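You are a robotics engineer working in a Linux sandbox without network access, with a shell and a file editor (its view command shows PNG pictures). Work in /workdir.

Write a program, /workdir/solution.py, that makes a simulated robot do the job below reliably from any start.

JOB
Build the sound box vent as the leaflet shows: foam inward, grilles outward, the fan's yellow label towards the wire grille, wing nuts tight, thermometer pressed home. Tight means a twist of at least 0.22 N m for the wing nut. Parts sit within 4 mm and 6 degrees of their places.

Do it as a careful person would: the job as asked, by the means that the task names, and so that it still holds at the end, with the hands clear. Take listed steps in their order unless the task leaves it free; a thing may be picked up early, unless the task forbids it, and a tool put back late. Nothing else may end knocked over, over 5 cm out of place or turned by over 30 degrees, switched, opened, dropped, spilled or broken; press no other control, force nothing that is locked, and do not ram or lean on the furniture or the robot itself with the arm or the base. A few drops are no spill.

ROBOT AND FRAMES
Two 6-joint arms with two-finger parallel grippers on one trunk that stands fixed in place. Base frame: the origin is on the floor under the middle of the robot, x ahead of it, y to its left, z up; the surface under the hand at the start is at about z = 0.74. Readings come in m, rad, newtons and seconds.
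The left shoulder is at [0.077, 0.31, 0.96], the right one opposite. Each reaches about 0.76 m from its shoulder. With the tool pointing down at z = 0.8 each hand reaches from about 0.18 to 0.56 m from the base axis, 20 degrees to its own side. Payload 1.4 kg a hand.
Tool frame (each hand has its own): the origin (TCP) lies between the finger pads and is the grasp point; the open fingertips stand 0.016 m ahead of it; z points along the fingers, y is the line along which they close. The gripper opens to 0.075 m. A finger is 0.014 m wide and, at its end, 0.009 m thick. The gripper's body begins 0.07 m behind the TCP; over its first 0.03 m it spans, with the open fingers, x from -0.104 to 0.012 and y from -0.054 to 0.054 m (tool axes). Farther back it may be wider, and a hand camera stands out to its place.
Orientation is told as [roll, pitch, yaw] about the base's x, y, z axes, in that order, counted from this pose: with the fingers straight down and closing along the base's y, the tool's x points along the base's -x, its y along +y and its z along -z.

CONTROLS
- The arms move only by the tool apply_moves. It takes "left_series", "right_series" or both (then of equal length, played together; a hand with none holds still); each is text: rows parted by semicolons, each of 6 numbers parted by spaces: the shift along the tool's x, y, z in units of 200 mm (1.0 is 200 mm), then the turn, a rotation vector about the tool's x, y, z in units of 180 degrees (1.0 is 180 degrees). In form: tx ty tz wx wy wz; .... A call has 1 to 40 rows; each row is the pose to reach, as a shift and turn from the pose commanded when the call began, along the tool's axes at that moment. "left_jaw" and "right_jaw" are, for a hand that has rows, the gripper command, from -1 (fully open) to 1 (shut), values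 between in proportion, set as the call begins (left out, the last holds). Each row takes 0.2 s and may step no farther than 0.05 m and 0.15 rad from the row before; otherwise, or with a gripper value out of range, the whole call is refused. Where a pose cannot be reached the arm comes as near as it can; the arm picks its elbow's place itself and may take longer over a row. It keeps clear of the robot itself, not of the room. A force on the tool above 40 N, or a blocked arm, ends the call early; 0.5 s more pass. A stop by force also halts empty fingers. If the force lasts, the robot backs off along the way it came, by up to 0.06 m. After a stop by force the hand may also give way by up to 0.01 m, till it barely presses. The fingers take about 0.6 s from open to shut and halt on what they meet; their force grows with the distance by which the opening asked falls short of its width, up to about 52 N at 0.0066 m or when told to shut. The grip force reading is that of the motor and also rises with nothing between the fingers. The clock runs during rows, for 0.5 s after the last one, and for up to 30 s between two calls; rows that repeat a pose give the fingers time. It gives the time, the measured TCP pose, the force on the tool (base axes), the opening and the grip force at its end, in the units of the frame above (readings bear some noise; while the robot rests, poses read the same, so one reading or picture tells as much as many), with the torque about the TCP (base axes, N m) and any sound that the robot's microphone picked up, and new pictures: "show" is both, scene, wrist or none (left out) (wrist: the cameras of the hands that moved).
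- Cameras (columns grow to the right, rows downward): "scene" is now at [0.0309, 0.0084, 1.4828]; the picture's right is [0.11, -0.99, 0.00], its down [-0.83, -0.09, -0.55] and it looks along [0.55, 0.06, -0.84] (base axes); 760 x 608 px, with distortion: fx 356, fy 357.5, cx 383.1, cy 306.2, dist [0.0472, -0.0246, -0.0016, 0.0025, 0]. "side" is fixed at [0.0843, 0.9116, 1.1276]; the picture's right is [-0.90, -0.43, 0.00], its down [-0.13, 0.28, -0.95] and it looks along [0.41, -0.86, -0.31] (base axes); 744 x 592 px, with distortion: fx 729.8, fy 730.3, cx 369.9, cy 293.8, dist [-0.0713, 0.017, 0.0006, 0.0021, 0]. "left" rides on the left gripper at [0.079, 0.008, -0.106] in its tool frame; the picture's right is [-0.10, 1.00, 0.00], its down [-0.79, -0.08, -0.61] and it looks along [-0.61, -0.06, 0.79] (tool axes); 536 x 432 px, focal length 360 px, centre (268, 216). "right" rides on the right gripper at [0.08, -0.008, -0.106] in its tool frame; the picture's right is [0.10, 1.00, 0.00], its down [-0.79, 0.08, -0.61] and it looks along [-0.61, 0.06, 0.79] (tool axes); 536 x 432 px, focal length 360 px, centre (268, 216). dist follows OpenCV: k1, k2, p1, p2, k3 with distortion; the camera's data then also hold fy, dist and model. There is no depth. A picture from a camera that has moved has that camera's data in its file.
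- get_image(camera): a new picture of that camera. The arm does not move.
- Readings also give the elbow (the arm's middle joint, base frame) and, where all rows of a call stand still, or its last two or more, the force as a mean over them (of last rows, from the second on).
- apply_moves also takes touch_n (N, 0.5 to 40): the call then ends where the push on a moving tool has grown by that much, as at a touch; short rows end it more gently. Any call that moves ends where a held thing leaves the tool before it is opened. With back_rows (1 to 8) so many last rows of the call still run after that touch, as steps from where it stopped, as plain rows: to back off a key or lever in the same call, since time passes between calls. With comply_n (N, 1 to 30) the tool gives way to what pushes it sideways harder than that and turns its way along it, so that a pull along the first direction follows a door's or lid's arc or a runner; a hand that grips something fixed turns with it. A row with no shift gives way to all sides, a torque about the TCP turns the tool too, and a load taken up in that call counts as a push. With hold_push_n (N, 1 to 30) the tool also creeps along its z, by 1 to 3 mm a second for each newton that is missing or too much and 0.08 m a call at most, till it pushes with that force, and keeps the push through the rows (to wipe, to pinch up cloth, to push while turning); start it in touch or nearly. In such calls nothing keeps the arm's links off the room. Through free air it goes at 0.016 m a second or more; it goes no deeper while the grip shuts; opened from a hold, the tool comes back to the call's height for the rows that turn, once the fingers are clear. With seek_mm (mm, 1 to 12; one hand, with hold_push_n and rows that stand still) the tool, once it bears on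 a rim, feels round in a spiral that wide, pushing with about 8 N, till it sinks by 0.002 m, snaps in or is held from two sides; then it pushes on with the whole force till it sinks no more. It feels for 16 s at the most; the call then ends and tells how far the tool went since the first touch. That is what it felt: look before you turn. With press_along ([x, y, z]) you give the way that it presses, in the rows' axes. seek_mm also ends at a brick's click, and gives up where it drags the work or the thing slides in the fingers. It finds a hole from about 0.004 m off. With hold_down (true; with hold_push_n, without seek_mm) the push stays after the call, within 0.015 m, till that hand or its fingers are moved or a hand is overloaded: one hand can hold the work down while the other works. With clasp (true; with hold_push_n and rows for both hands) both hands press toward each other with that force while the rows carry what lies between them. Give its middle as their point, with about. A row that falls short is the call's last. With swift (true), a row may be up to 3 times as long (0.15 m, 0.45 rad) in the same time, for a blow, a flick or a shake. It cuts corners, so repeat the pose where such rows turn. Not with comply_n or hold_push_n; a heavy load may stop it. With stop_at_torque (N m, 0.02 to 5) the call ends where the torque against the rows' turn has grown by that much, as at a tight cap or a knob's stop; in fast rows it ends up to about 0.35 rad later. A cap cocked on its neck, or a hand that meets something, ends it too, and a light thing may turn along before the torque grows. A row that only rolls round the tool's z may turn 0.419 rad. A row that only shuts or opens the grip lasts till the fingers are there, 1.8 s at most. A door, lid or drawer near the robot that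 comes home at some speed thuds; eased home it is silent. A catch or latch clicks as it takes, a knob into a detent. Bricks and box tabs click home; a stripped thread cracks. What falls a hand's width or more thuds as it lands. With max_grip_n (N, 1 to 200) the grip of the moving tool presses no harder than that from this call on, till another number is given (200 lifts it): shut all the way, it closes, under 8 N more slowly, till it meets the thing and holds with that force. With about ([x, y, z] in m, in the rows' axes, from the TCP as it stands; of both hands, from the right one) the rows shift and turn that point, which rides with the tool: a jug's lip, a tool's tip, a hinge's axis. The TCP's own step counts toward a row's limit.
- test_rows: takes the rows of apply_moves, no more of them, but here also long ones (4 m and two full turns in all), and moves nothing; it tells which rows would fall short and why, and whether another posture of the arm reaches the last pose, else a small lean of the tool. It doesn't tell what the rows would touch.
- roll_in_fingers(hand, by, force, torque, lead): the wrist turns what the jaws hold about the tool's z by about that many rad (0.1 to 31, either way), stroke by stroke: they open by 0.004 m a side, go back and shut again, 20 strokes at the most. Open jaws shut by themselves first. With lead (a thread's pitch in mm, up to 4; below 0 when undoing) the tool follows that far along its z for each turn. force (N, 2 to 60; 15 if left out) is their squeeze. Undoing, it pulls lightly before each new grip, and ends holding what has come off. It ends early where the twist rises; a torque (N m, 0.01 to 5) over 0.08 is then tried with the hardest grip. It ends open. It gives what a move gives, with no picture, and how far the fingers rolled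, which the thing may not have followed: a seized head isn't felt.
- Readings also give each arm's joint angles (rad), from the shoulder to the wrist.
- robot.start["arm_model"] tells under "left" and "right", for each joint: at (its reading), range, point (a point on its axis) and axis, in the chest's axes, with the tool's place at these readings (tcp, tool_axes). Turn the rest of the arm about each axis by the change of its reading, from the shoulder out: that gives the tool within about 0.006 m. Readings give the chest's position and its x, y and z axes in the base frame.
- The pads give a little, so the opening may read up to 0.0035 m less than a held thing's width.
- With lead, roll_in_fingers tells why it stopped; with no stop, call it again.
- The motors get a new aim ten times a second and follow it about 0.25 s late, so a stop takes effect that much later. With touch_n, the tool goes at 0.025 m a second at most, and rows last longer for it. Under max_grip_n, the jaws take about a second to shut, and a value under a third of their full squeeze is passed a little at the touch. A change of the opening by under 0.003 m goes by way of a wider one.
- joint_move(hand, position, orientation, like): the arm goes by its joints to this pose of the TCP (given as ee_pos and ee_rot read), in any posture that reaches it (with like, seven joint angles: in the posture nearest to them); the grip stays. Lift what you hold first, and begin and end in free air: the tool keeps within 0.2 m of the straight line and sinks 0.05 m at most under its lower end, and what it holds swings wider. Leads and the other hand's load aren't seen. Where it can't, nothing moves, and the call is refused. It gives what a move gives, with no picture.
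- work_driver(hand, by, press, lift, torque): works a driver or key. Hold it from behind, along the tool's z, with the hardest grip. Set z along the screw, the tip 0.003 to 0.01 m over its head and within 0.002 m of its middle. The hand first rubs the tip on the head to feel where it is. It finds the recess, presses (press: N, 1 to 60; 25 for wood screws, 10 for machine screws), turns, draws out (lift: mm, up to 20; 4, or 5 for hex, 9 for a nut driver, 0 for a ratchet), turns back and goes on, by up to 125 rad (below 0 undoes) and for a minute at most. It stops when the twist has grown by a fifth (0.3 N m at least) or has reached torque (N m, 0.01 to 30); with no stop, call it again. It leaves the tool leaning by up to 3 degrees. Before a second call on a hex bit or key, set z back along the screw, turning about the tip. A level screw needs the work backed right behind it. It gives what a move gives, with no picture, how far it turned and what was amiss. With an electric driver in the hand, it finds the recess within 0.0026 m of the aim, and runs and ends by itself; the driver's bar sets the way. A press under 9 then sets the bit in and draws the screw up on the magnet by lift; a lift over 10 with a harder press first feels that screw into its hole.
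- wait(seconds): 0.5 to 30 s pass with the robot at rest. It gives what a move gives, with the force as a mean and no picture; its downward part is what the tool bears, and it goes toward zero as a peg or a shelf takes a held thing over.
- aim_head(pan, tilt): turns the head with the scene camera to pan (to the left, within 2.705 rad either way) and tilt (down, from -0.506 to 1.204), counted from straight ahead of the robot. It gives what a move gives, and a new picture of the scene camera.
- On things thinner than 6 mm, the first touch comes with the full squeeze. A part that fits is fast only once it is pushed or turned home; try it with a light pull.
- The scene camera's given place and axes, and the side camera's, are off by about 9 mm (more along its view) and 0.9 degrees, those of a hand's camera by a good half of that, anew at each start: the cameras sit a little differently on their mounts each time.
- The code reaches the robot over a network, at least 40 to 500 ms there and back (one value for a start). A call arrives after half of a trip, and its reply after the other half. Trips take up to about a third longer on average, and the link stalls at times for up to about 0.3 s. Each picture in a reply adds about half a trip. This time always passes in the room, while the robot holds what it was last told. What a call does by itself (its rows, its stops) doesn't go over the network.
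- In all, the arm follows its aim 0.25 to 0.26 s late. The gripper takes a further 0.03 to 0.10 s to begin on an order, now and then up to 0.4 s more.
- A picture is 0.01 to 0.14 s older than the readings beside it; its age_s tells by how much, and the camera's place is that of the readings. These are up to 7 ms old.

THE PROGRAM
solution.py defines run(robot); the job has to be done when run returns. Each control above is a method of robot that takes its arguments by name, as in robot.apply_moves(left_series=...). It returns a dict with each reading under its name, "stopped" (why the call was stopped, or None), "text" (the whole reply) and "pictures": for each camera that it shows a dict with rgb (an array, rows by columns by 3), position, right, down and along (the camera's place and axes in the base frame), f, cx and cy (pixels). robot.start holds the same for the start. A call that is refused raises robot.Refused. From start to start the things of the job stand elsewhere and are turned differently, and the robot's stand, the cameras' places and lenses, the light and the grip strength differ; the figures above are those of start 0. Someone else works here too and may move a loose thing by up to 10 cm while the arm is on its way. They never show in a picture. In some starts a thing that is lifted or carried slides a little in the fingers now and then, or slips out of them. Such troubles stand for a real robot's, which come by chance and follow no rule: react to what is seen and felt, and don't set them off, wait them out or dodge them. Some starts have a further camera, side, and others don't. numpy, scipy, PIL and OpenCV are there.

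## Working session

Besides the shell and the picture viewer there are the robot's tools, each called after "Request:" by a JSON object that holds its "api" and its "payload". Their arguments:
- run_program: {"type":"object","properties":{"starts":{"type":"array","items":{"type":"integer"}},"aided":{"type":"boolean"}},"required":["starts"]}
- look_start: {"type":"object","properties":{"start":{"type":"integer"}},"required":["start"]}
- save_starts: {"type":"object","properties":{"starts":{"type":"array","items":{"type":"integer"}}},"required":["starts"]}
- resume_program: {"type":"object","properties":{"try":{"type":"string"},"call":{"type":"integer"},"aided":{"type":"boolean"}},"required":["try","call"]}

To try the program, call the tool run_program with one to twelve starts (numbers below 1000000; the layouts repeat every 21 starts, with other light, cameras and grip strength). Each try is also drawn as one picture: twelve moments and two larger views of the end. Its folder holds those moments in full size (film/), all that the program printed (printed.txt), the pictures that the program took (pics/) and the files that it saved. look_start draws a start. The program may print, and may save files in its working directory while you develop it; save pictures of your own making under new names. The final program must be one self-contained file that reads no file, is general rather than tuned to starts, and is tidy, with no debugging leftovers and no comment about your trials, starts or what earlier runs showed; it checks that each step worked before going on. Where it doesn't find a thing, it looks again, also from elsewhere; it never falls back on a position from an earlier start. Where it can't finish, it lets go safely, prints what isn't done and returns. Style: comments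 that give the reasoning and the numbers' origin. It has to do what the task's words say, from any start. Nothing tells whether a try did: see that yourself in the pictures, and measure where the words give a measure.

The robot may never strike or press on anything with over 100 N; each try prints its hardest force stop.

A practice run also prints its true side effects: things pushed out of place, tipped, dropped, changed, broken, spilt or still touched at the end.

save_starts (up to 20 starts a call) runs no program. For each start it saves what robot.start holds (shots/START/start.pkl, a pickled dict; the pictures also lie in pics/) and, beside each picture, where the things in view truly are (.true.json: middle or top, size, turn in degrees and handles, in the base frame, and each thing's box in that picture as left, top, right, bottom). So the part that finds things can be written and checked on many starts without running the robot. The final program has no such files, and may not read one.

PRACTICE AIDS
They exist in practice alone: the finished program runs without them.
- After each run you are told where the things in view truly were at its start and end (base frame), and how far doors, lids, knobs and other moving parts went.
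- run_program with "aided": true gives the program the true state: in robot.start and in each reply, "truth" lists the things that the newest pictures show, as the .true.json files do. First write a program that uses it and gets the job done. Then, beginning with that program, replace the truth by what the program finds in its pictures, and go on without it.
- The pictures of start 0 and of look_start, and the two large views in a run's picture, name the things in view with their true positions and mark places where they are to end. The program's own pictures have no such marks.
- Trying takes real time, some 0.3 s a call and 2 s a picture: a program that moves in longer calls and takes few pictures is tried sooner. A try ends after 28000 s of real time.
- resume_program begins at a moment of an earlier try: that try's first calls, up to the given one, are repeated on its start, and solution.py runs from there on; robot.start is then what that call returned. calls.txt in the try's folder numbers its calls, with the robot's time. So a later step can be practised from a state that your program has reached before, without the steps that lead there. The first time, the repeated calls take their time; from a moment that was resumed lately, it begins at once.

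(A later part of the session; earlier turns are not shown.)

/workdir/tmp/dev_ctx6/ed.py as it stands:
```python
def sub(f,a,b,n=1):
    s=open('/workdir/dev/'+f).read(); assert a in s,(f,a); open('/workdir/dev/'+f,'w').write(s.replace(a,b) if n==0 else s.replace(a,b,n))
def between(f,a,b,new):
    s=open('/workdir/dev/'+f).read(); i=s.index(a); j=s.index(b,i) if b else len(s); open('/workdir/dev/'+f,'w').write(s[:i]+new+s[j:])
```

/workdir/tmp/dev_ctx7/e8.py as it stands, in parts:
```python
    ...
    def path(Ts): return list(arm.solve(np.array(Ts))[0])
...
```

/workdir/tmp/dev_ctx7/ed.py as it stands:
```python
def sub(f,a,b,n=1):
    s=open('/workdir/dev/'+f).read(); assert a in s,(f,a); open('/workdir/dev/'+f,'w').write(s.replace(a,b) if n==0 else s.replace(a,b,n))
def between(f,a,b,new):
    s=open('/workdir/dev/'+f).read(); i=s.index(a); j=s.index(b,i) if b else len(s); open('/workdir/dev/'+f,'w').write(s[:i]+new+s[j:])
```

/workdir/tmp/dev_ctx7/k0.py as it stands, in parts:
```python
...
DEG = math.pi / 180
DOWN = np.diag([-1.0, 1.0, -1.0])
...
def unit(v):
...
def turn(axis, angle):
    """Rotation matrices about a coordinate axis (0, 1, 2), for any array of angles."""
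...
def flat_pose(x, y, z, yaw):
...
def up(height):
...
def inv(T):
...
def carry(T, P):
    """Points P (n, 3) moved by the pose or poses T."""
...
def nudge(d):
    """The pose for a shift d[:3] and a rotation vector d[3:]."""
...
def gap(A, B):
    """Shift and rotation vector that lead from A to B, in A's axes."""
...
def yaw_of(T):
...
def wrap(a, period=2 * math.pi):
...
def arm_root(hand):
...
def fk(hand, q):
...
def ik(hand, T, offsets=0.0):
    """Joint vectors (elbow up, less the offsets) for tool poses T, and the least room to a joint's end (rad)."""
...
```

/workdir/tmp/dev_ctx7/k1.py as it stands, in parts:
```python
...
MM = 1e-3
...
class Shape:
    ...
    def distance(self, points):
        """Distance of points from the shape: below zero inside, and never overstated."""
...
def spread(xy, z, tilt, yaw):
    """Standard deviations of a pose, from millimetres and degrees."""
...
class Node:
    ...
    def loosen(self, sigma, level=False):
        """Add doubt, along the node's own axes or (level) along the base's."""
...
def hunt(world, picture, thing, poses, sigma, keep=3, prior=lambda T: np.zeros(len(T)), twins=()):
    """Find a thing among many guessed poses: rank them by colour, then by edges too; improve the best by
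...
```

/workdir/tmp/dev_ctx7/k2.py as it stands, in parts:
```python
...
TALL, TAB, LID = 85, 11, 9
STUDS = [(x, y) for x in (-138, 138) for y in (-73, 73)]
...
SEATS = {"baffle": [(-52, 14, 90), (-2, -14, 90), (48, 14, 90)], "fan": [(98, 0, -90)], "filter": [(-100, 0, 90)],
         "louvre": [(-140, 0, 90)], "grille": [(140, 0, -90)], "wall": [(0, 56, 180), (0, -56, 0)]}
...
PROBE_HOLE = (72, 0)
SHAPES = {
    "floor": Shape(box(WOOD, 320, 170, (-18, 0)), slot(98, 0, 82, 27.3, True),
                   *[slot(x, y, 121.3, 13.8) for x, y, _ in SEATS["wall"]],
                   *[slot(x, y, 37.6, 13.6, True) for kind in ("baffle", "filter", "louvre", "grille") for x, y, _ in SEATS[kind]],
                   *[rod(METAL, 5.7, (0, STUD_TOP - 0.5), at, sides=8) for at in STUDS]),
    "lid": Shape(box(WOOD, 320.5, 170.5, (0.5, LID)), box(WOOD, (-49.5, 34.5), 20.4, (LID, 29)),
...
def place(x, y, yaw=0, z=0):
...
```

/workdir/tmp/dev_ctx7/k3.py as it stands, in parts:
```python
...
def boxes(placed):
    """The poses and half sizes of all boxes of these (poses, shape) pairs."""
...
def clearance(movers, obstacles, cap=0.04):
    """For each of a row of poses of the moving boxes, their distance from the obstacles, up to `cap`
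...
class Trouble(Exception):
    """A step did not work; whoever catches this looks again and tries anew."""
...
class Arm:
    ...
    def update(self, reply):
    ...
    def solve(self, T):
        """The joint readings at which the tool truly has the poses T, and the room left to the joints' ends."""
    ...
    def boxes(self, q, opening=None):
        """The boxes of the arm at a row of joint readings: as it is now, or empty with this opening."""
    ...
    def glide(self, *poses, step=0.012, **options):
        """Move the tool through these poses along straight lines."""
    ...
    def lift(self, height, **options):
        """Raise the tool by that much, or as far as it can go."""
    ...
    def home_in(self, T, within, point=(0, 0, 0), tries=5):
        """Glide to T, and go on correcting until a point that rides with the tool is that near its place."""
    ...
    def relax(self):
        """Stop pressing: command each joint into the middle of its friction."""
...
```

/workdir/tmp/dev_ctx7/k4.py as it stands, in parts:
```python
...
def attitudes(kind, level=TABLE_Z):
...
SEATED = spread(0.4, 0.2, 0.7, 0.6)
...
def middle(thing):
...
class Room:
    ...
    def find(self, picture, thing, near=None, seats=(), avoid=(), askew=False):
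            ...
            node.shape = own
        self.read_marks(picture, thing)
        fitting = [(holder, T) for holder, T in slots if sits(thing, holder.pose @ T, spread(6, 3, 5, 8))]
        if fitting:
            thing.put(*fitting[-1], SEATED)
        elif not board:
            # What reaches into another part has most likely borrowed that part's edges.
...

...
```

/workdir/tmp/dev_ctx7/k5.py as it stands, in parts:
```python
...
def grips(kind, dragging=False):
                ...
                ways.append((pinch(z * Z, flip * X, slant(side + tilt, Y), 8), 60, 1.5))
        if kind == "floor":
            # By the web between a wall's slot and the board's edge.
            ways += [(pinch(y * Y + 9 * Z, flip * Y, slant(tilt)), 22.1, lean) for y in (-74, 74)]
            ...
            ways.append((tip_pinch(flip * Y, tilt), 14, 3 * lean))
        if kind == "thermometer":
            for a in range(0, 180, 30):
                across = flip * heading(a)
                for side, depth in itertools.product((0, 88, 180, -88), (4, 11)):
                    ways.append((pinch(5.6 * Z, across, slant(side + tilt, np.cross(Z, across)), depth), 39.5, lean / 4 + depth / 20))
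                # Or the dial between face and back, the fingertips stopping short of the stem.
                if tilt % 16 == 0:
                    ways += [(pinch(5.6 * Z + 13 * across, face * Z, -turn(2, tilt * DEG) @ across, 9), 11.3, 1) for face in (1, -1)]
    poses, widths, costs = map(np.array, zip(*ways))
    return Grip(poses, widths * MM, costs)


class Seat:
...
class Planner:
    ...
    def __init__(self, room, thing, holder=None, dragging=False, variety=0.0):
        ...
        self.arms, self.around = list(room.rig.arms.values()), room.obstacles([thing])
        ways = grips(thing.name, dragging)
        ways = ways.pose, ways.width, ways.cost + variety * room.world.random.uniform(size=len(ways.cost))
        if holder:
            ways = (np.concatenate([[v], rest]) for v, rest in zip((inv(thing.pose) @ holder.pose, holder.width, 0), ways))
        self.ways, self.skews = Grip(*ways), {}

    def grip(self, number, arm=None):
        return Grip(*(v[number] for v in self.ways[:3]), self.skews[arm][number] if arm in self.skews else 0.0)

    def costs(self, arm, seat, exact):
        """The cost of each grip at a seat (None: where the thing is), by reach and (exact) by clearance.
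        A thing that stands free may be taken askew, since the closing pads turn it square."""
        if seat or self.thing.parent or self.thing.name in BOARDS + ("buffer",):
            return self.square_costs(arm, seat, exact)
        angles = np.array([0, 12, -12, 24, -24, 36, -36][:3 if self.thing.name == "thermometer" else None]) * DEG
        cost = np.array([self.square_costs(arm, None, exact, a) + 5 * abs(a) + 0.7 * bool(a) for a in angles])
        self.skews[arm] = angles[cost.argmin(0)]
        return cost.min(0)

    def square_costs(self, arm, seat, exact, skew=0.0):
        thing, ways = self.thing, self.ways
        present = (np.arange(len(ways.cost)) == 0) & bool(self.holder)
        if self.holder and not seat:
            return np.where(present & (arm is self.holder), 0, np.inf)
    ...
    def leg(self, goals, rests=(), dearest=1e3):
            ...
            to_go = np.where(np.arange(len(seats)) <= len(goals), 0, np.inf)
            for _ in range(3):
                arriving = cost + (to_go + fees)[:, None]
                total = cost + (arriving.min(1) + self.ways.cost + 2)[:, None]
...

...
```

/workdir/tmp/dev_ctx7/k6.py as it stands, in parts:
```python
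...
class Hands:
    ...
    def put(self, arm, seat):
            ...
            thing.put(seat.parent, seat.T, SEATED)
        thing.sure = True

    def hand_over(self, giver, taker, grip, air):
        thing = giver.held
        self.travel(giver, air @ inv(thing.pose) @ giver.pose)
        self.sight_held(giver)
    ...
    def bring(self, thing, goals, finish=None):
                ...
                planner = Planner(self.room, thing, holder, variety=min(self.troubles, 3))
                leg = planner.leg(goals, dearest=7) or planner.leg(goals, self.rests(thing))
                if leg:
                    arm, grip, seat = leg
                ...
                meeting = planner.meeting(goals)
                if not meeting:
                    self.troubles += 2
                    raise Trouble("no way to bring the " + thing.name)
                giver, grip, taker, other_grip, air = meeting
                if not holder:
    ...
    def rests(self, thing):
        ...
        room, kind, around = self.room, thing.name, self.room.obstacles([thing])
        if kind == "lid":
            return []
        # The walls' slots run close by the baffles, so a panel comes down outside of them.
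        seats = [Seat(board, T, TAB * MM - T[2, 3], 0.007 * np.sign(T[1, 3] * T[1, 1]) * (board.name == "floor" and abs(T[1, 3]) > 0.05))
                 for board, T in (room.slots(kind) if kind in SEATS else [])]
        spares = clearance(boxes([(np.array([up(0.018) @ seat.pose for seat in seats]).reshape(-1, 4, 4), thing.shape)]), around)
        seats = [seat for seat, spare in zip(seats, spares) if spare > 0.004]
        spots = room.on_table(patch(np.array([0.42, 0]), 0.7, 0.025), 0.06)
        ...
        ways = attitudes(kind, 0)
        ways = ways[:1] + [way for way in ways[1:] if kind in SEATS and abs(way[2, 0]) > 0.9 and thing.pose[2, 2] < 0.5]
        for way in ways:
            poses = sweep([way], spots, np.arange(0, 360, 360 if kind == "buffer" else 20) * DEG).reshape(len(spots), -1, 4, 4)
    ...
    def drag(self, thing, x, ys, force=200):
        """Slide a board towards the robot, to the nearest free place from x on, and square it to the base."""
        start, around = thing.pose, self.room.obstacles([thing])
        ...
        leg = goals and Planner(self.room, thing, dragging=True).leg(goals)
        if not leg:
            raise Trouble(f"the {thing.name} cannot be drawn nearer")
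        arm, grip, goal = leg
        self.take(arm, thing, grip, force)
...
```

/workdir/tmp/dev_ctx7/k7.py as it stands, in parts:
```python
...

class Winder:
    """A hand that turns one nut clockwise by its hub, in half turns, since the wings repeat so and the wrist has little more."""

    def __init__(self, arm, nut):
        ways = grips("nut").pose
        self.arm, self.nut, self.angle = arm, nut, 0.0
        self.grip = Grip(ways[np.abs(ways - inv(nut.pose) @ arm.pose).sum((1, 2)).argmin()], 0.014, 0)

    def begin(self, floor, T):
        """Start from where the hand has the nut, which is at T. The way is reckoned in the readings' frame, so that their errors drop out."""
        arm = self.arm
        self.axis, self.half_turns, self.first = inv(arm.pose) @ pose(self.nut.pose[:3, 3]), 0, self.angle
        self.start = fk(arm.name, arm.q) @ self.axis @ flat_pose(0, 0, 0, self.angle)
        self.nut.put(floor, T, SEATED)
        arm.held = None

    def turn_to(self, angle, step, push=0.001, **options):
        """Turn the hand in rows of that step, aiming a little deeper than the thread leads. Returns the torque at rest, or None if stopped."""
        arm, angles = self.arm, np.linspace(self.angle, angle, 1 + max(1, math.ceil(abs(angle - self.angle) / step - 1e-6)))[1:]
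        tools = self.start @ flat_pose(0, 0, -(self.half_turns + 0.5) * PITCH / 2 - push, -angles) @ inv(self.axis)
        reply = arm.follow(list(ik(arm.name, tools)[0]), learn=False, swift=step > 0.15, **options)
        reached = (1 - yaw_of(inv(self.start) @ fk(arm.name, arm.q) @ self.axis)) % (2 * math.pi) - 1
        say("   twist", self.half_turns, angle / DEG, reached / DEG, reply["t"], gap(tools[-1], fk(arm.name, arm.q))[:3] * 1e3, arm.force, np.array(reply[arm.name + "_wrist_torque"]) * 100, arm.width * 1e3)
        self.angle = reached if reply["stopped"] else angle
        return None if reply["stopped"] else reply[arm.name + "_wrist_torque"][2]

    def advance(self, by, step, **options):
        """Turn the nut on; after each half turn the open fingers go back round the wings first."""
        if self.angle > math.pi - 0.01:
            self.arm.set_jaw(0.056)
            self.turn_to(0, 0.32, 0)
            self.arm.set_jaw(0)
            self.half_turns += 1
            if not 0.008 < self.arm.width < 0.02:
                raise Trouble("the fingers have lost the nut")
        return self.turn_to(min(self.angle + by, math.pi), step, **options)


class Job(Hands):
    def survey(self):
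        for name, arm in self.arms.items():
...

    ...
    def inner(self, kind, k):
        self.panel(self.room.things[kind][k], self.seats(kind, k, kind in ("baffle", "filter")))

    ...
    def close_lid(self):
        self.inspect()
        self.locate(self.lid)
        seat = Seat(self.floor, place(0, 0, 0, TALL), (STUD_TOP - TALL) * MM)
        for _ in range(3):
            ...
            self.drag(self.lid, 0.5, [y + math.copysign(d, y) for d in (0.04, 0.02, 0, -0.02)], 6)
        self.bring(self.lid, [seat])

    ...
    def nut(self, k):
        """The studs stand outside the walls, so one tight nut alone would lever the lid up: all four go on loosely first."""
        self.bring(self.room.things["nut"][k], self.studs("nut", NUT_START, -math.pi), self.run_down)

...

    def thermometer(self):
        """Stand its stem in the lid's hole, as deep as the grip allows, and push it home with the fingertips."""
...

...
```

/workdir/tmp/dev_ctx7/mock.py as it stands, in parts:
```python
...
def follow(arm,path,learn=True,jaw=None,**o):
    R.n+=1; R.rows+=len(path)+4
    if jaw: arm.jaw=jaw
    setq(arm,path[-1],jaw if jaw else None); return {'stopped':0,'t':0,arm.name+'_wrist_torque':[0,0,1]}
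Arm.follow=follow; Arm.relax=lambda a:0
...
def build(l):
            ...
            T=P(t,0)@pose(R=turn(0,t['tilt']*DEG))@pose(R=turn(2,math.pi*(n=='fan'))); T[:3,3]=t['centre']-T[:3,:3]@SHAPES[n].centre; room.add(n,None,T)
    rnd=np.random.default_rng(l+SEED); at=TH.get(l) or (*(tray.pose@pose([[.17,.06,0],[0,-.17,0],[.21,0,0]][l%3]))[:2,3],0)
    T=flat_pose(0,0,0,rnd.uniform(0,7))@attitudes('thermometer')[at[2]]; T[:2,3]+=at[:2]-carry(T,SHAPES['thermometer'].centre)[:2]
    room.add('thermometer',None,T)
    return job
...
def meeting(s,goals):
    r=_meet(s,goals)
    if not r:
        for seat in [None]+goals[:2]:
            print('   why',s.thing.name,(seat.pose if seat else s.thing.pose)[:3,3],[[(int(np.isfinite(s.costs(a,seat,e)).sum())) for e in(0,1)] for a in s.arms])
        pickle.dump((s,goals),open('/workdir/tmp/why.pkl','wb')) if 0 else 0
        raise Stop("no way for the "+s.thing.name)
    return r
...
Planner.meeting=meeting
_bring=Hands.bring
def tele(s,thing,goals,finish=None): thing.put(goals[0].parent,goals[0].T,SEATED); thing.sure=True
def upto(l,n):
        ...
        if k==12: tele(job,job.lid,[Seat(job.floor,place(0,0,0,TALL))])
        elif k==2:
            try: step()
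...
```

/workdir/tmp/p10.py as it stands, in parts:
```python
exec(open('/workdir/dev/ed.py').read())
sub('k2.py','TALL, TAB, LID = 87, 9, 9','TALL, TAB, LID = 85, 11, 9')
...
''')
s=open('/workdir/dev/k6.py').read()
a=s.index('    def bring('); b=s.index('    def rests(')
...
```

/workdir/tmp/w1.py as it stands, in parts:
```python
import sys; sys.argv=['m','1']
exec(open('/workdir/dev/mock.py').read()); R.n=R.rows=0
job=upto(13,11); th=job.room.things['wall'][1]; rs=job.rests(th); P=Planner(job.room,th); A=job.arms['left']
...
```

```bash
cd /workdir; cat > tmp/e1.py <<'E'
exec(open('/workdir/dev/ed.py').read())
sub('k5.py','''        if kind == "floor":
            # By the web''','''        if kind in ("filter", "louvre", "grille"):
            # Lying flat, these are narrow enough for the fingers only across the tab.
            ways += [(pinch(-8 * Z, flip * X, slant(side + tilt, Y), 11), 36, 2.5) for side in (-88, 88)]
        if kind == "floor":
            # By the web''')
between('k5.py','''        if kind == "thermometer":
            for a in''','''    poses, widths, costs =''','''        if kind == "thermometer":
            for a in range(0, 180, 30):
                across = flip * heading(a)
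                for side in (0, 88, 180, -88):
                    toward = slant(side + tilt, np.cross(Z, across))
                    ways += [(pinch(5.6 * Z, across, toward, depth), 39.5, lean / 4 + depth / 20) for depth in (4, 10)]
                    # The stem will do to fetch it by.
                    ways += [(pinch(-17 * Z, across, toward, 10), 4.9, 1.5)] * (side != 0 and tilt % 16 == 0)
                # Or the dial between face and back, the fingertips stopping short of the stem.
                if tilt % 16 == 0:
                    ways += [(pinch(5.6 * Z + 13 * across, face * Z, -turn(2, tilt * DEG) @ across, 9), 11.3, 1) for face in (1, -1)]
''')
between('k5.py','''        ways = grips(thing.name, dragging)''','''    def grip(self''','''        ways = grips(thing.name, dragging)
        ways = ways.pose, ways.width, ways.cost + variety * room.world.random.uniform(size=len(ways.cost))
        if holder:
            ways = (np.concatenate([[v], rest]) for v, rest in zip((inv(thing.pose) @ holder.pose, holder.width, 0), ways))
        self.ways, self.skews = Grip(*ways), {}

    def widen(self):
        """For a thing that lies awkwardly, add the best few of many grips that are strewn about the usual ones."""
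        usual, random, count = self.ways, self.room.world.random, 12000
        k = random.integers(len(usual.cost), size=count)
        poses = usual.pose[k] @ nudge(random.uniform(-1, 1, (count, 6)) * [0.012, 0, 0.01, 0, 9 * DEG, 0])
        # The thing must have its full width between the pads at a point 8 mm from their ends.
        pads = poses[:, :3, 3] + 0.0075 * poses[:, :3, 2] + np.array([[[1]], [[-1]]]) * poses[:, :3, 1] * (usual.width[k, None] / 2 - 0.001)
        tools = self.thing.pose @ poses
        near = np.max([arm.solve(skewed(tools, a))[1] for arm in self.arms for a in (-0.4, 0, 0.4)], 0) > 0.01
        ok = np.flatnonzero((self.thing.shape.distance(pads) < 0).all(0) & near & (tools[:, 2, 2] < 0))[:500]
        self.ways = Grip(poses[ok], usual.width[k[ok]], np.minimum(usual.cost[k[ok]], 2) + 2)
        cost = np.min([self.costs(arm, None, True) for arm in self.arms], 0) if len(ok) else np.zeros(0)
        best = np.argsort(cost)[:min(60, np.isfinite(cost).sum())]
        self.ways = Grip(*(np.concatenate([old, new[best]]) for old, new in zip(usual[:3], self.ways)))
        return self

''')
sub('k5.py','''np.array([0, 12, -12, 24, -24, 36, -36][:3 if self.thing.name == "thermometer" else None]) * DEG''','''np.array([0, 12, -12, 24, -24, 36, -36][:3 if abs(self.thing.pose[2, 2]) < 0.9 else None]) * DEG''')
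sub('k4.py','''        self.read_marks(picture, thing)
        fitting =''','''        self.read_marks(picture, thing)
        if kind == "thermometer":
            # It is round, so its x axis may as well be level.
            thing.T = thing.T @ flat_pose(0, 0, 0, math.atan2(-thing.pose[2, 0], thing.pose[2, 1]))
        fitting =''')
sub('k6.py','''                leg = planner.leg(goals, dearest=7) or planner.leg(goals, self.rests(thing))
''','''                leg = planner.leg(goals, dearest=7) or (planner if holder or thing.parent else planner.widen()).leg(goals, self.rests(thing))
''')
sub('k6.py','''                if not meeting:
                    self.troubles += 2
                    raise Trouble("no way to bring the " + thing.name)
''','''                if not meeting and holder:
                    raise Trouble("no way to bring the " + thing.name)
                if not meeting:
                    self.rake(thing)
                    continue
''')
sub('k6.py','''        if kind == "lid":
            return []
''','''        if kind == "lid":
            # Only the rack, which is empty by now, has room for it.
            rack = room.things["rack"][0]
            seats = [Seat(rack, place(x, y, yaw)) for x in (-40, 0) for y in (50, 86) for yaw in range(0, 360, 10)]
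            spares = clearance(boxes([(np.array([up(0.02) @ seat.pose for seat in seats]), thing.shape)]), around)
            return [seat for seat, spare in zip(seats, spares) if spare > 0.012]
''')
sub('k6.py','''        ways = ways[:1] + [way for way in ways[1:] if kind in SEATS and abs(way[2, 0]) > 0.9 and thing.pose[2, 2] < 0.5]
''','''        ways = ways[:2] if kind == "thermometer" else ways if kind in SEATS and thing.pose[2, 2] < 0.5 else ways[:1]
''')
open('/workdir/dev/k6.py','a').write('''
    def rake(self, thing):
        """Pull a thing that cannot be gripped where it is towards an arm, with the shut fingers laid over its far edge."""
        random, count, options = self.world.random, 4000, []
        around, centre = self.room.obstacles([thing]), middle(thing)
        corners = carry(thing.pose, thing.shape.corners[8:16] if thing.name == "lid" else thing.shape.corners)
        for arm in self.arms.values():
            out = centre - arm_root(arm.name)
            bearing = math.atan2(out[1], out[0]) + random.uniform(-1.6, 1.6, count)
            lean, over, length = random.uniform([0, 0.008, 0.03], [70 * DEG, 0.025, 0.1], (count, 3)).T
            R = turn(2, bearing) @ turn(1, -lean) @ DOWN
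            away, beneath = turn(2, bearing)[..., 0], R[..., 0]
            # The fingers' underside, some 5 mm from their middle, lies on the corner that stands out most against it.
            edge = corners[(corners @ (1e-3 * Z - beneath).T).argmax(0)]
            edge = centre * [1, 1, 0] + away * ((edge - centre) * away).sum(1)[:, None] + edge * Z
            tools = pose(edge - 0.005 * beneath + (over[:, None] - 0.0156) * R[..., 2],
                         R @ turn(0, random.uniform(-0.5, 0.5, count)) @ turn(2, random.uniform(-2, 2, count)))
            pull = pose(-away * length[:, None])
            q, room = arm.solve(np.array([up(rise(thing, thing.pose, tools)) @ tools, tools, (pull + np.eye(4)) / 2 @ tools, pull @ tools]))
            # The more the thing comes nearer, and the deeper and steeper the fingers reach, the better.
            cost = strain(room.min(0)) - 30 * length * (away @ unit(out * [1, 1, 0])) - 100 * over * np.cos(lean) + lean
            ok = np.argsort(cost)[:min(400, np.isfinite(cost).sum())]
            if len(ok):
                way = [clearance(boxes([((np.eye(4) + part * (pull[ok] - np.eye(4))) @ up(0.004) @ thing.pose, thing.shape)]), around)
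                       for part in (0, 0.25, 0.5, 0.75, 1)]
                spare = np.min([clearance(arm.boxes(joints[ok], 0.0), around) for joints in q], 0)
                clear = (spare > 0) & (np.min(way, 0) > np.minimum(way[0], 0.002) - 0.001)
                clear &= clearance(arm.boxes(q[1, ok], 0.0), boxes([(thing.pose, thing.shape)])) > -0.005
                options += [(cost[k] + 0.002 / (s + 0.001), arm, inv(thing.pose) @ tools[k], pull[k]) for k, s in zip(ok[clear], spare[clear])]
        if not options:
            raise Trouble(f"the {thing.name} cannot be reached")
        cost, arm, hook, pull = min(options, key=lambda option: option[0])
        say("  plan rake", thing.name, arm.name, len(options), cost, centre * 1e3, pull[:2, 3] * 1e3, (thing.pose @ hook)[:3, 2], hook[:3, 3] * 1e3)
        height, arm.jaw = rise(thing, thing.pose, thing.pose @ hook)[0], 0.002
        self.travel(arm, up(height) @ thing.pose @ hook)
        self.sight(arm, thing)
        arm.home_in(up(height - 0.008) @ thing.pose @ hook, 0.002, tries=2)
        arm.glide(up(-0.002) @ thing.pose @ hook, learn=False)
        arm.glide(up(-0.004) @ pull @ thing.pose @ hook, learn=False)
        arm.relax()
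        arm.lift(height, learn=False)
        thing.put(None, pull @ thing.pose, np.zeros(6))
        thing.sure = False
''')
between('k7.py','class Winder:','class Job(','''class Winder:
    """A hand that turns one nut clockwise by its hub, in half turns, since the wings repeat so and the wrist has little more."""

    def __init__(self, arm, seat):
        ways = grips("nut").pose
        self.arm, self.nut, self.seat, self.half_turns, self.angle = arm, arm.held, seat, 0, 0.0
        self.grip = Grip(ways[np.abs(ways - inv(self.nut.pose) @ arm.pose).sum((1, 2)).argmin()], 0.014, 0)

    def note(self, sigma):
        """Tell the belief how far down its stud the nut has come, and how it is turned."""
        sunk = (self.half_turns + self.angle / math.pi) * PITCH / 2
        self.nut.put(self.seat.parent, self.seat.T @ flat_pose(0, 0, -sunk, -self.angle), sigma)

    def begin(self):
        """Start from where the hand has the nut. The way is reckoned in the readings' frame, so that their errors drop out."""
        arm = self.arm
        self.axis = inv(arm.pose) @ pose(self.nut.pose[:3, 3])
        self.start = fk(arm.name, arm.q) @ self.axis @ flat_pose(0, 0, self.half_turns * PITCH / 2, self.angle)
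        self.note(SEATED)
        arm.held = None

    def turn_to(self, angle, step, pause=0, push=0.001, **options):
        """After a pause of so many rows, turn the hand in rows of that step, aiming a little deeper than the thread leads.
        Returns the torque at rest, or None if the turn was stopped."""
        arm, angles = self.arm, np.linspace(self.angle, angle, 1 + max(1, math.ceil(abs(angle - self.angle) / step - 1e-6)))[1:]
        tools = self.start @ flat_pose(0, 0, -(self.half_turns + 0.5) * PITCH / 2 - push, -angles) @ inv(self.axis)
        reply = arm.follow([arm.q] * pause + list(ik(arm.name, tools)[0]), learn=False, swift=step > 0.15, **options)
        reached = (1 - yaw_of(inv(self.start) @ fk(arm.name, arm.q) @ self.axis)) % (2 * math.pi) - 1
        say("   twist", self.half_turns, angle / DEG, reached / DEG, reply["t"], gap(tools[-1], fk(arm.name, arm.q))[:3] * 1e3, arm.force, np.array(reply[arm.name + "_wrist_torque"]) * 100, arm.width * 1e3)
        self.angle = reached if reply["stopped"] else angle
        if not arm.jaw and not 0.008 < arm.width < 0.02:
            raise Trouble("the fingers have lost the nut")
        return None if reply["stopped"] else reply[arm.name + "_wrist_torque"][2]

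    def advance(self, by, step, **options):
        """Turn the nut on; after each half turn the open fingers go back round the wings first."""
        if self.angle > math.pi - 0.01:
            self.turn_to(0, 0.35, 2, 0, jaw=0.056)
            self.half_turns += 1
            options.update(pause=3, jaw=0)
        return self.turn_to(min(self.angle + by, math.pi), step, **options)

    def run_down(self):
        stops = 0
        while self.half_turns + self.angle / math.pi < FREE_HALF_TURNS - 0.01 and stops < 3:
            stops += self.advance(math.pi, 0.29, stop_at_torque=0.3) is None and 1 + (self.advance(2 * DEG, 0.07) or 0) // 0.15

    def tighten(self):
        # A stop comes 0.3 s late and the wrist gives 0.18 N m a degree, so the hand turns slowly; since the
        # torque reads true only at rest, it goes on in small steps from the first sign of resistance.
        fine, limit = 1, self.half_turns + 14
        while self.half_turns < limit:
            torque = self.advance(2 * DEG, 0.07) if fine else self.advance(60 * DEG, 0.03, stop_at_torque=0.2)
            if fine and torque is not None and torque > TIGHT:
                say("   tight", self.half_turns, self.angle / DEG, torque)
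                return
            fine = 8 if torque is None or torque > 0.2 else max(fine - 1, 0)
        raise Trouble("the nut does not get tight")


''')
between('k7.py','''        self.bring(self.room.things["nut"][k]''','''    def thermometer(self)''','''        self.bring(self.room.things["nut"][k], self.studs("nut", NUT_START, -math.pi), self.start_nut)

    def start_nut(self, arm, seat):
        self.lower(arm, seat)
        winder = Winder(arm, seat)
        self.wind(winder, winder.run_down)
        self.winders.append(winder)

    def tighten(self, k):
        self.wind(self.winders[k], self.winders[k].tighten)

    def wind(self, winder, work):
        """Take a nut on its stud, work on it, let go and see that it is there. After trouble, look at it and begin anew."""
        arm, nut = winder.arm, winder.nut
        for attempt in range(4):
            try:
                if attempt:
                    self.recover()
                    self.view(arm, middle(nut), 0.18, variety=0.1)
                    self.read_wings(winder)
                if not arm.held:
                    self.take(arm, nut, winder.grip)
                winder.begin()
                work()
                arm.relax()
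                arm.set_jaw(0.056)
                arm.lift(0.035)
                self.floor.loosen(spread(2, 0, 0, 1), True)
                return self.read_wings(winder)
            except Trouble as trouble:
                say("  TROUBLE", trouble, self.rig.robot.n)
                if attempt == 3:
                    raise

    def read_wings(self, winder):
        """See that a nut is on its stud, and how it is turned."""
        nut, done = winder.nut, winder.half_turns * math.pi + winder.angle
        winder.note(SEATED)
        picture, T = self.glance(winder.arm, nut), nut.pose
        merit = hunt(self.world, picture, nut, T @ flat_pose(0, 0, 0, np.arange(-15, 15) * 6 * DEG), spread(1, 2, 0.5, 4))
        say("   wings", merit, *self.world.note, gap(T, nut.pose)[:3] * 1e3, gap(T, nut.pose)[3:] / DEG)
        snap(self, picture, nut)  # DEV
        there = merit > 0.4 and sits(nut, T, spread(4, 8, 15, 1))
        if there:
            # A half turn that is all but done counts as done, so that the next grip has the whole range before it.
            turns, angle = divmod(done - wrap(yaw_of(inv(T) @ nut.pose), math.pi) + 0.15, math.pi)
            winder.half_turns, winder.angle = int(turns), angle - 0.15
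        winder.note(SEATED)
        tell(self, nut)  # DEV
        tell(self, self.lid)  # DEV
        if not there:
            raise Trouble("the nut does not show on its stud")

''')
sub('k7.py','''        self.panel(self.room.things[kind][k], self.seats(kind, k, kind in ("baffle", "filter")))''','''        """Of several alike, the nearest goes first, which clears the way to the farther ones."""
        waiting = [thing for thing in self.room.things[kind] if thing not in self.seated]
        thing = min(waiting, key=lambda thing: (thing.parent is None, middle(thing)[0]))
        self.panel(thing, self.seats(kind, k, kind in ("baffle", "filter")))''')
between('k7.py','''        for _ in range(3):
            if Planner(self.room, self.lid)''','''        self.bring(self.lid''','''        for _ in range(5):
            with contextlib.suppress(Trouble):
                if not self.lid.sure:
                    self.locate(self.lid)
                if Planner(self.room, self.lid).leg([seat], self.rests(self.lid)):
                    break
                y, self.lid.sure = self.lid.pose[1, 3], False
                if not self.drag(self.lid, 0.5, [y + math.copysign(d, y) for d in (0.04, 0.02, 0, -0.02)], 6):
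                    self.rake(self.lid)
            self.recover()
''')
sub('k7.py','''        self.locate(self.lid)
        seat =''','''        seat =''')
sub('k6.py','''        if not leg:
            raise Trouble(f"the {thing.name} cannot be drawn nearer")
''','''        if not leg:
            return False
''')
sub('k6.py','''        thing.sure = True
        tell(self, thing)  # DEV

    def rake''','''        thing.sure = True
        tell(self, thing)  # DEV
        return True

    def rake''')
sub('k6.py','and square it to the base."""','and square it to the base. False if there is no way."""')
E
python tmp/e1.py
python - <<'E'
import re
s=open('/workdir/dev/mock.py').read()
s=re.sub(r'TH=\{.*\}\n','''TH={0:(.385,-.407,3,None),1:(.432,-.422,0,None),2:(.507,-.584,0,None),3:(.555,-.283,1,None),4:(.556,-.447,0,None),5:(.65,-.27,0,None),6:(.685,-.185,0,90),7:(.5,-.58,0,None),8:(.75,-.29,0,90),9:(.55,-.295,0,-90),
 10:(.685,-.19,0,None),11:(.635,-.128,0,0),12:(.64,-.56,0,-90),13:(.342,-.305,1,None),16:(.65,-.23,0,-90),18:(.378,-.55,0,None),19:(.74,-.103,0,180),20:(.383,-.39,0,None)}
''',s)
s=s.replace("[l%3]))[:2,3],0)","[l%3]))[:2,3],0,None)")
s=s.replace("""    T=flat_pose(0,0,0,rnd.uniform(0,7))@attitudes('thermometer')[at[2]]; T[:2,3]+=at[:2]-carry(T,SHAPES['thermometer'].centre)[:2]
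""","""    for k in range(400):
        T=flat_pose(0,0,0,rnd.uniform(0,7) if at[3] is None else (180+at[3]+rnd.normal()*25)*DEG)@attitudes('thermometer')[at[2] or SEED%2]; T[:2,3]+=at[:2]-carry(T,SHAPES['thermometer'].centre)[:2]+rnd.normal(size=2)*(.002+k*.0002)
        if clearance(boxes([(up(.004)@T[None],SHAPES['thermometer'])]),room.obstacles())[0]>-.001: break
""")
s=s.replace("""pickle.dump((s,goals),open('/workdir/tmp/why.pkl','wb')) if 0 else 0
        raise Stop("no way for the "+s.thing.name)""","""pass""").replace("if not r:\n","if not r and V>1:\n")
s=s.replace("_bring=Hands.bring","_rake=Hands.rake\ndef rake(s,t): L.append('RAKE'); _rake(s,t)\nHands.rake=rake; Job.read_wings=lambda s,w: w.note(SEATED); _ho=Hands.hand_over\ndef ho(s,*a): L.append('OVER'); _ho(s,*a)\nHands.hand_over=ho\n_bring=Hands.bring")
s=s.replace("""    if jaw: arm.jaw=jaw
    setq(arm,path[-1],jaw if jaw else None)""","""    if jaw is not None: arm.jaw=jaw
    setq(arm,path[-1],jaw if jaw else None if jaw is None else arm.want)""")
s=s.replace("        elif k==2:","        elif k>16: job.room.things['nut'][(k-17)%4].put(job.floor,place(*STUDS[(k-17)%4],0,102),SEATED)\n        elif k==2:")
open('/workdir/dev/mock.py','w').write(s)
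E
grep -n "P(self.tighten" dev/k7.py; python - <<'E'
exec(open('/workdir/dev/lib.py').read())
T=attitudes('thermometer')[0]; print(T)
E
time ONLY="(3,13)" ./mockall.sh 1 0 6 7 8 9 12
```

```text
249:            P(self.tighten, k) for k in (3, 2, 1, 0)] + [self.thermometer]
[[ 1.    0.    0.    0.  ]
 [ 0.   -0.03 -1.    0.  ]
 [ 0.    1.   -0.03  0.76]
 [ 0.    0.    0.    1.  ]]
0 bafL bafL bafL fanR filL louL louL griL walL walL walL lidR lidL lidL [] calls 209 rows 2251 cpu 28
6 bafL bafL bafL fanR filL louL louL griL walL walL walL RAKE lidL lidL [] calls 210 rows 2250 cpu 26
7 bafL bafL bafL bafL fanR filL louL louR griL walL walL walL lidR lidR [] calls 223 rows 2519 cpu 24
8 bafL bafL bafL bafL fanR filL louL louR griL walL walL walL lidR lidR [] calls 223 rows 2517 cpu 25
9 bafL bafL bafL OVER bafR fanR filL louL louR griL griR walL walL walL lidR lidR [] calls 235 rows 2712 cpu 30
12 bafL bafL bafL RAKE RAKE RAKE RAKE RAKE RAKE RAKE RAKE RAKE RAKE RAKE filL louL louR griL walL walL walL RAKE lidR lidR [(6, 'the fan cannot be reached')] calls 239 rows 2780 cpu 60
real	1m58.999s
user	2m46.079s
sys	0m13.486s
```

```bash
cd /workdir; python - <<'E'
exec(open('/workdir/dev/ed.py').read())
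between('k7.py','''        stops = 0
''','''    def tighten(self):''','''        while self.half_turns + self.angle / math.pi < FREE_HALF_TURNS - 0.01:
            # A stop may come of a mere jolt; the torque at rest tells.
            if self.advance(math.pi, 0.29, stop_at_torque=0.3) is None and (self.advance(2 * DEG, 0.07) or 0) > 0.2:
                return

''')
sub('mock.py','(180+at[3]+','(at[3]+')
E
for s in 0 1; do SEED=$s ONLY="(25,26)" ./mockall.sh 1 $(seq 0 20) | sed 's/calls.*cpu//' | tr '\n' ';'; echo; done
```

```text
0 theR []  3;1 theR theR []  15;2 theR theR []  17;3 theR theR []  12;4 theR theL []  15;5 theR theR []  15;6 theR theR []  48;7 theR []  4;8 theR theR []  15;9 theR theR []  18;10 theR theR []  17;11 theR theR []  17;12 theR []  3;13 RAKE theR []  31;14 theR []  17;15 theR theR []  19;16 theR theR []  16;17 theR []  9;18 theR theR []  15;19 RAKE theR theL []  38;20 theR theR []  16;
0 theR []  4;1 theR []  14;2 theR theR []  17;3 theR []  12;4 theR []  3;5 theR []  2;6 theR theR []  14;7 theR theR []  14;8 theR theR []  13;9 theR []  3;10 theR theR []  15;11 theR theR []  16;12 theR theR []  14;13 RAKE RAKE RAKE RAKE RAKE RAKE RAKE [(25, 'the thermometer cannot be reached')]  169;14 theR []  4;15 theR theR []  21;16 theR []  3;17 theR theR []  10;18 theR []  3;19 theR theL []  16;20 theR []  2;
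```

```bash
cd /workdir; export OMP_NUM_THREADS=1 OPENBLAS_NUM_THREADS=1; cut -c1-200 tmp/mock_13.txt | head -5; cat > tmp/m3.py <<'E'
__name__='x'
exec(open('/workdir/tmp/l2.py').read())
job=upto(13,25); th=job.room.things['thermometer'][0]; print(middle(th),th.pose[:3,2], job.room.things['tray'][0].pose[:3,3],job.floor.pose[:3,3])
P=Planner(job.room,th).widen()
goals=[Seat(job.lid, place(*PROBE_HOLE, yaw, LID + out), (30 - out) * MM, cost=out / 10) for out in (8, 18) for yaw in range(0, 360, 30)]
rests=job.rests(th); print(len(rests),np.unique(np.array([r.pose[:2,3] for r in rests]).round(2),axis=0).tolist())
for arm in P.arms:
    c=P.costs(arm,None,True); g=np.min([P.costs(arm,s,True) for s in goals],0); r=np.min([P.costs(arm,s,True) for s in rests[::7]],0)
    print(arm.name,np.isfinite(c).sum(),np.isfinite(g).sum(),np.isfinite(r).sum(),np.isfinite(c+g).sum(),np.isfinite(c+r).sum(),np.isfinite(r+g).sum(), c.min(),g.min())
E
SEED=1 python tmp/m3.py
```

```text
  plan drag [374.0 -63.0] 0.008 6 ([360.0 -63.0] [360.0 -73.0])
  plan floor ((right [0.0 -74.0 9.0] [0.0 0.0 -1.0] 1)) 16.96 2 0
  TROUBLE the thermometer cannot be reached 11
  TROUBLE the thermometer cannot be reached 13
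  TROUBLE the thermometer cannot be reached 15
  plan drag [374.0 -63.0] 0.008 6 ([360.0 -63.0] [360.0 -73.0])
  plan floor ((right [0.0 -74.0 9.0] [0.0 0.0 -1.0] 1)) 16.96 2 0
[ 0.34 -0.31  0.75] [-0.39 -0.77  0.5 ] [ 0.47 -0.41  0.78] [ 0.36 -0.06  0.76]
543 [[0.34, 0.02], [0.34, 0.05], [0.37, -0.15], [0.37, 0.22], [0.39, -0.43], [0.39, 0.2], [0.39, 0.45], [0.42, -0.45], [0.42, -0.35], [0.42, 0.3], [0.44, -0.35], [0.47, -0.48], [0.47, 0.22], [0.5, -0.4], [0.5, -0.02], [0.5, 0.25], [0.5, 0.43], [0.5, 0.45], [0.52, -0.4], [0.52, 0.3], [0.54, -0.2], [0.54, -0.1], [0.54, 0.08], [0.54, 0.32], [0.57, 0.2]]
left 0 76 141 0 0 19 inf 0.6320864478983733
right 0 136 143 0 0 32 inf 0.21316479247341535
```

```bash
cd /workdir; export OMP_NUM_THREADS=1 OPENBLAS_NUM_THREADS=1; cat > tmp/m3.py <<'E'
__name__='x'
exec(open('/workdir/tmp/l2.py').read())
job=upto(13,25); th=job.room.things['thermometer'][0]
P=Planner(job.room,th); arm=job.arms['right']
c=P.costs(arm,None,False); import collections
print(np.isfinite(c).sum()); C=collections.Counter()
for g in np.flatnonzero(np.isfinite(c))[::5]:
    C[(round(P.ways.width[g]*1e3),' '.join(x.split()[0] for x in blockers(P,arm,g,th.pose)[5:].split(', ') if x))]+=1
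for k,v in C.most_common(14): print(v,k)
print(clearance(boxes([(th.pose[None],th.shape)]),boxes([(job.room.things['tray'][0].pose,SHAPES['tray'])])), carry(job.room.things['tray'][0].pose,SHAPES['tray'].corners)[::2,:2])
E
SEED=1 python tmp/m3.py | tail -19; python - <<'E'
import cv2,json,numpy as np
ims=[]
for l,(x,y) in ((13,(.352,-.305)),(0,(.395,-.407)),(18,(.385,-.565)),(3,(.555,-.283))):
    j=json.load(open(f'/workdir/shots/{l}/pics/000_scene.json')); im=cv2.imread(f'/workdir/shots/{l}/pics/000_scene.png')
    d=np.array([x,y,.76])-j['position']; u=j['f']*d@j['right']/(d@j['along'])+j['cx']; v=j['f']*d@j['down']/(d@j['along'])+j['cy']
    M=np.array([[5,0,200-5*u],[0,5,200-5*v]]); ims.append(cv2.warpAffine(im,M,(400,400),flags=cv2.INTER_CUBIC))
cv2.imwrite('/workdir/tmp/a.png',np.hstack(ims))
E
```

```text
375
17 (40, 'finger-table finger-tray finger-thermometer')
7 (40, 'finger-tray')
3 (40, 'hand-table hand-tray finger-thermometer')
2 (40, 'finger-table finger-tray')
2 (11, 'finger-tray hand-grille hand-lid')
2 (40, 'wrist-table finger-tray finger-thermometer')
2 (40, 'hand-table finger-tray finger-thermometer')
2 (40, 'hand-table finger-thermometer')
1 (40, 'wrist-table finger-thermometer')
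1 (40, 'wrist-table')
1 (40, 'cam-table finger-tray hand-grille wrist-wall wrist-buffer fore-nut bracket-floor wrist-lid wrist-fan finger-thermometer')
1 (40, 'cam-table finger-tray finger-thermometer')
1 (40, 'bracket-table hand-tray')
1 (5, 'finger-table finger-tray hand-grille hand-wall hand-floor hand-lid')
[0.] [[ 0.34 -0.51]
 [ 0.37 -0.28]
 [ 0.58 -0.53]
 [ 0.61 -0.3 ]]
```

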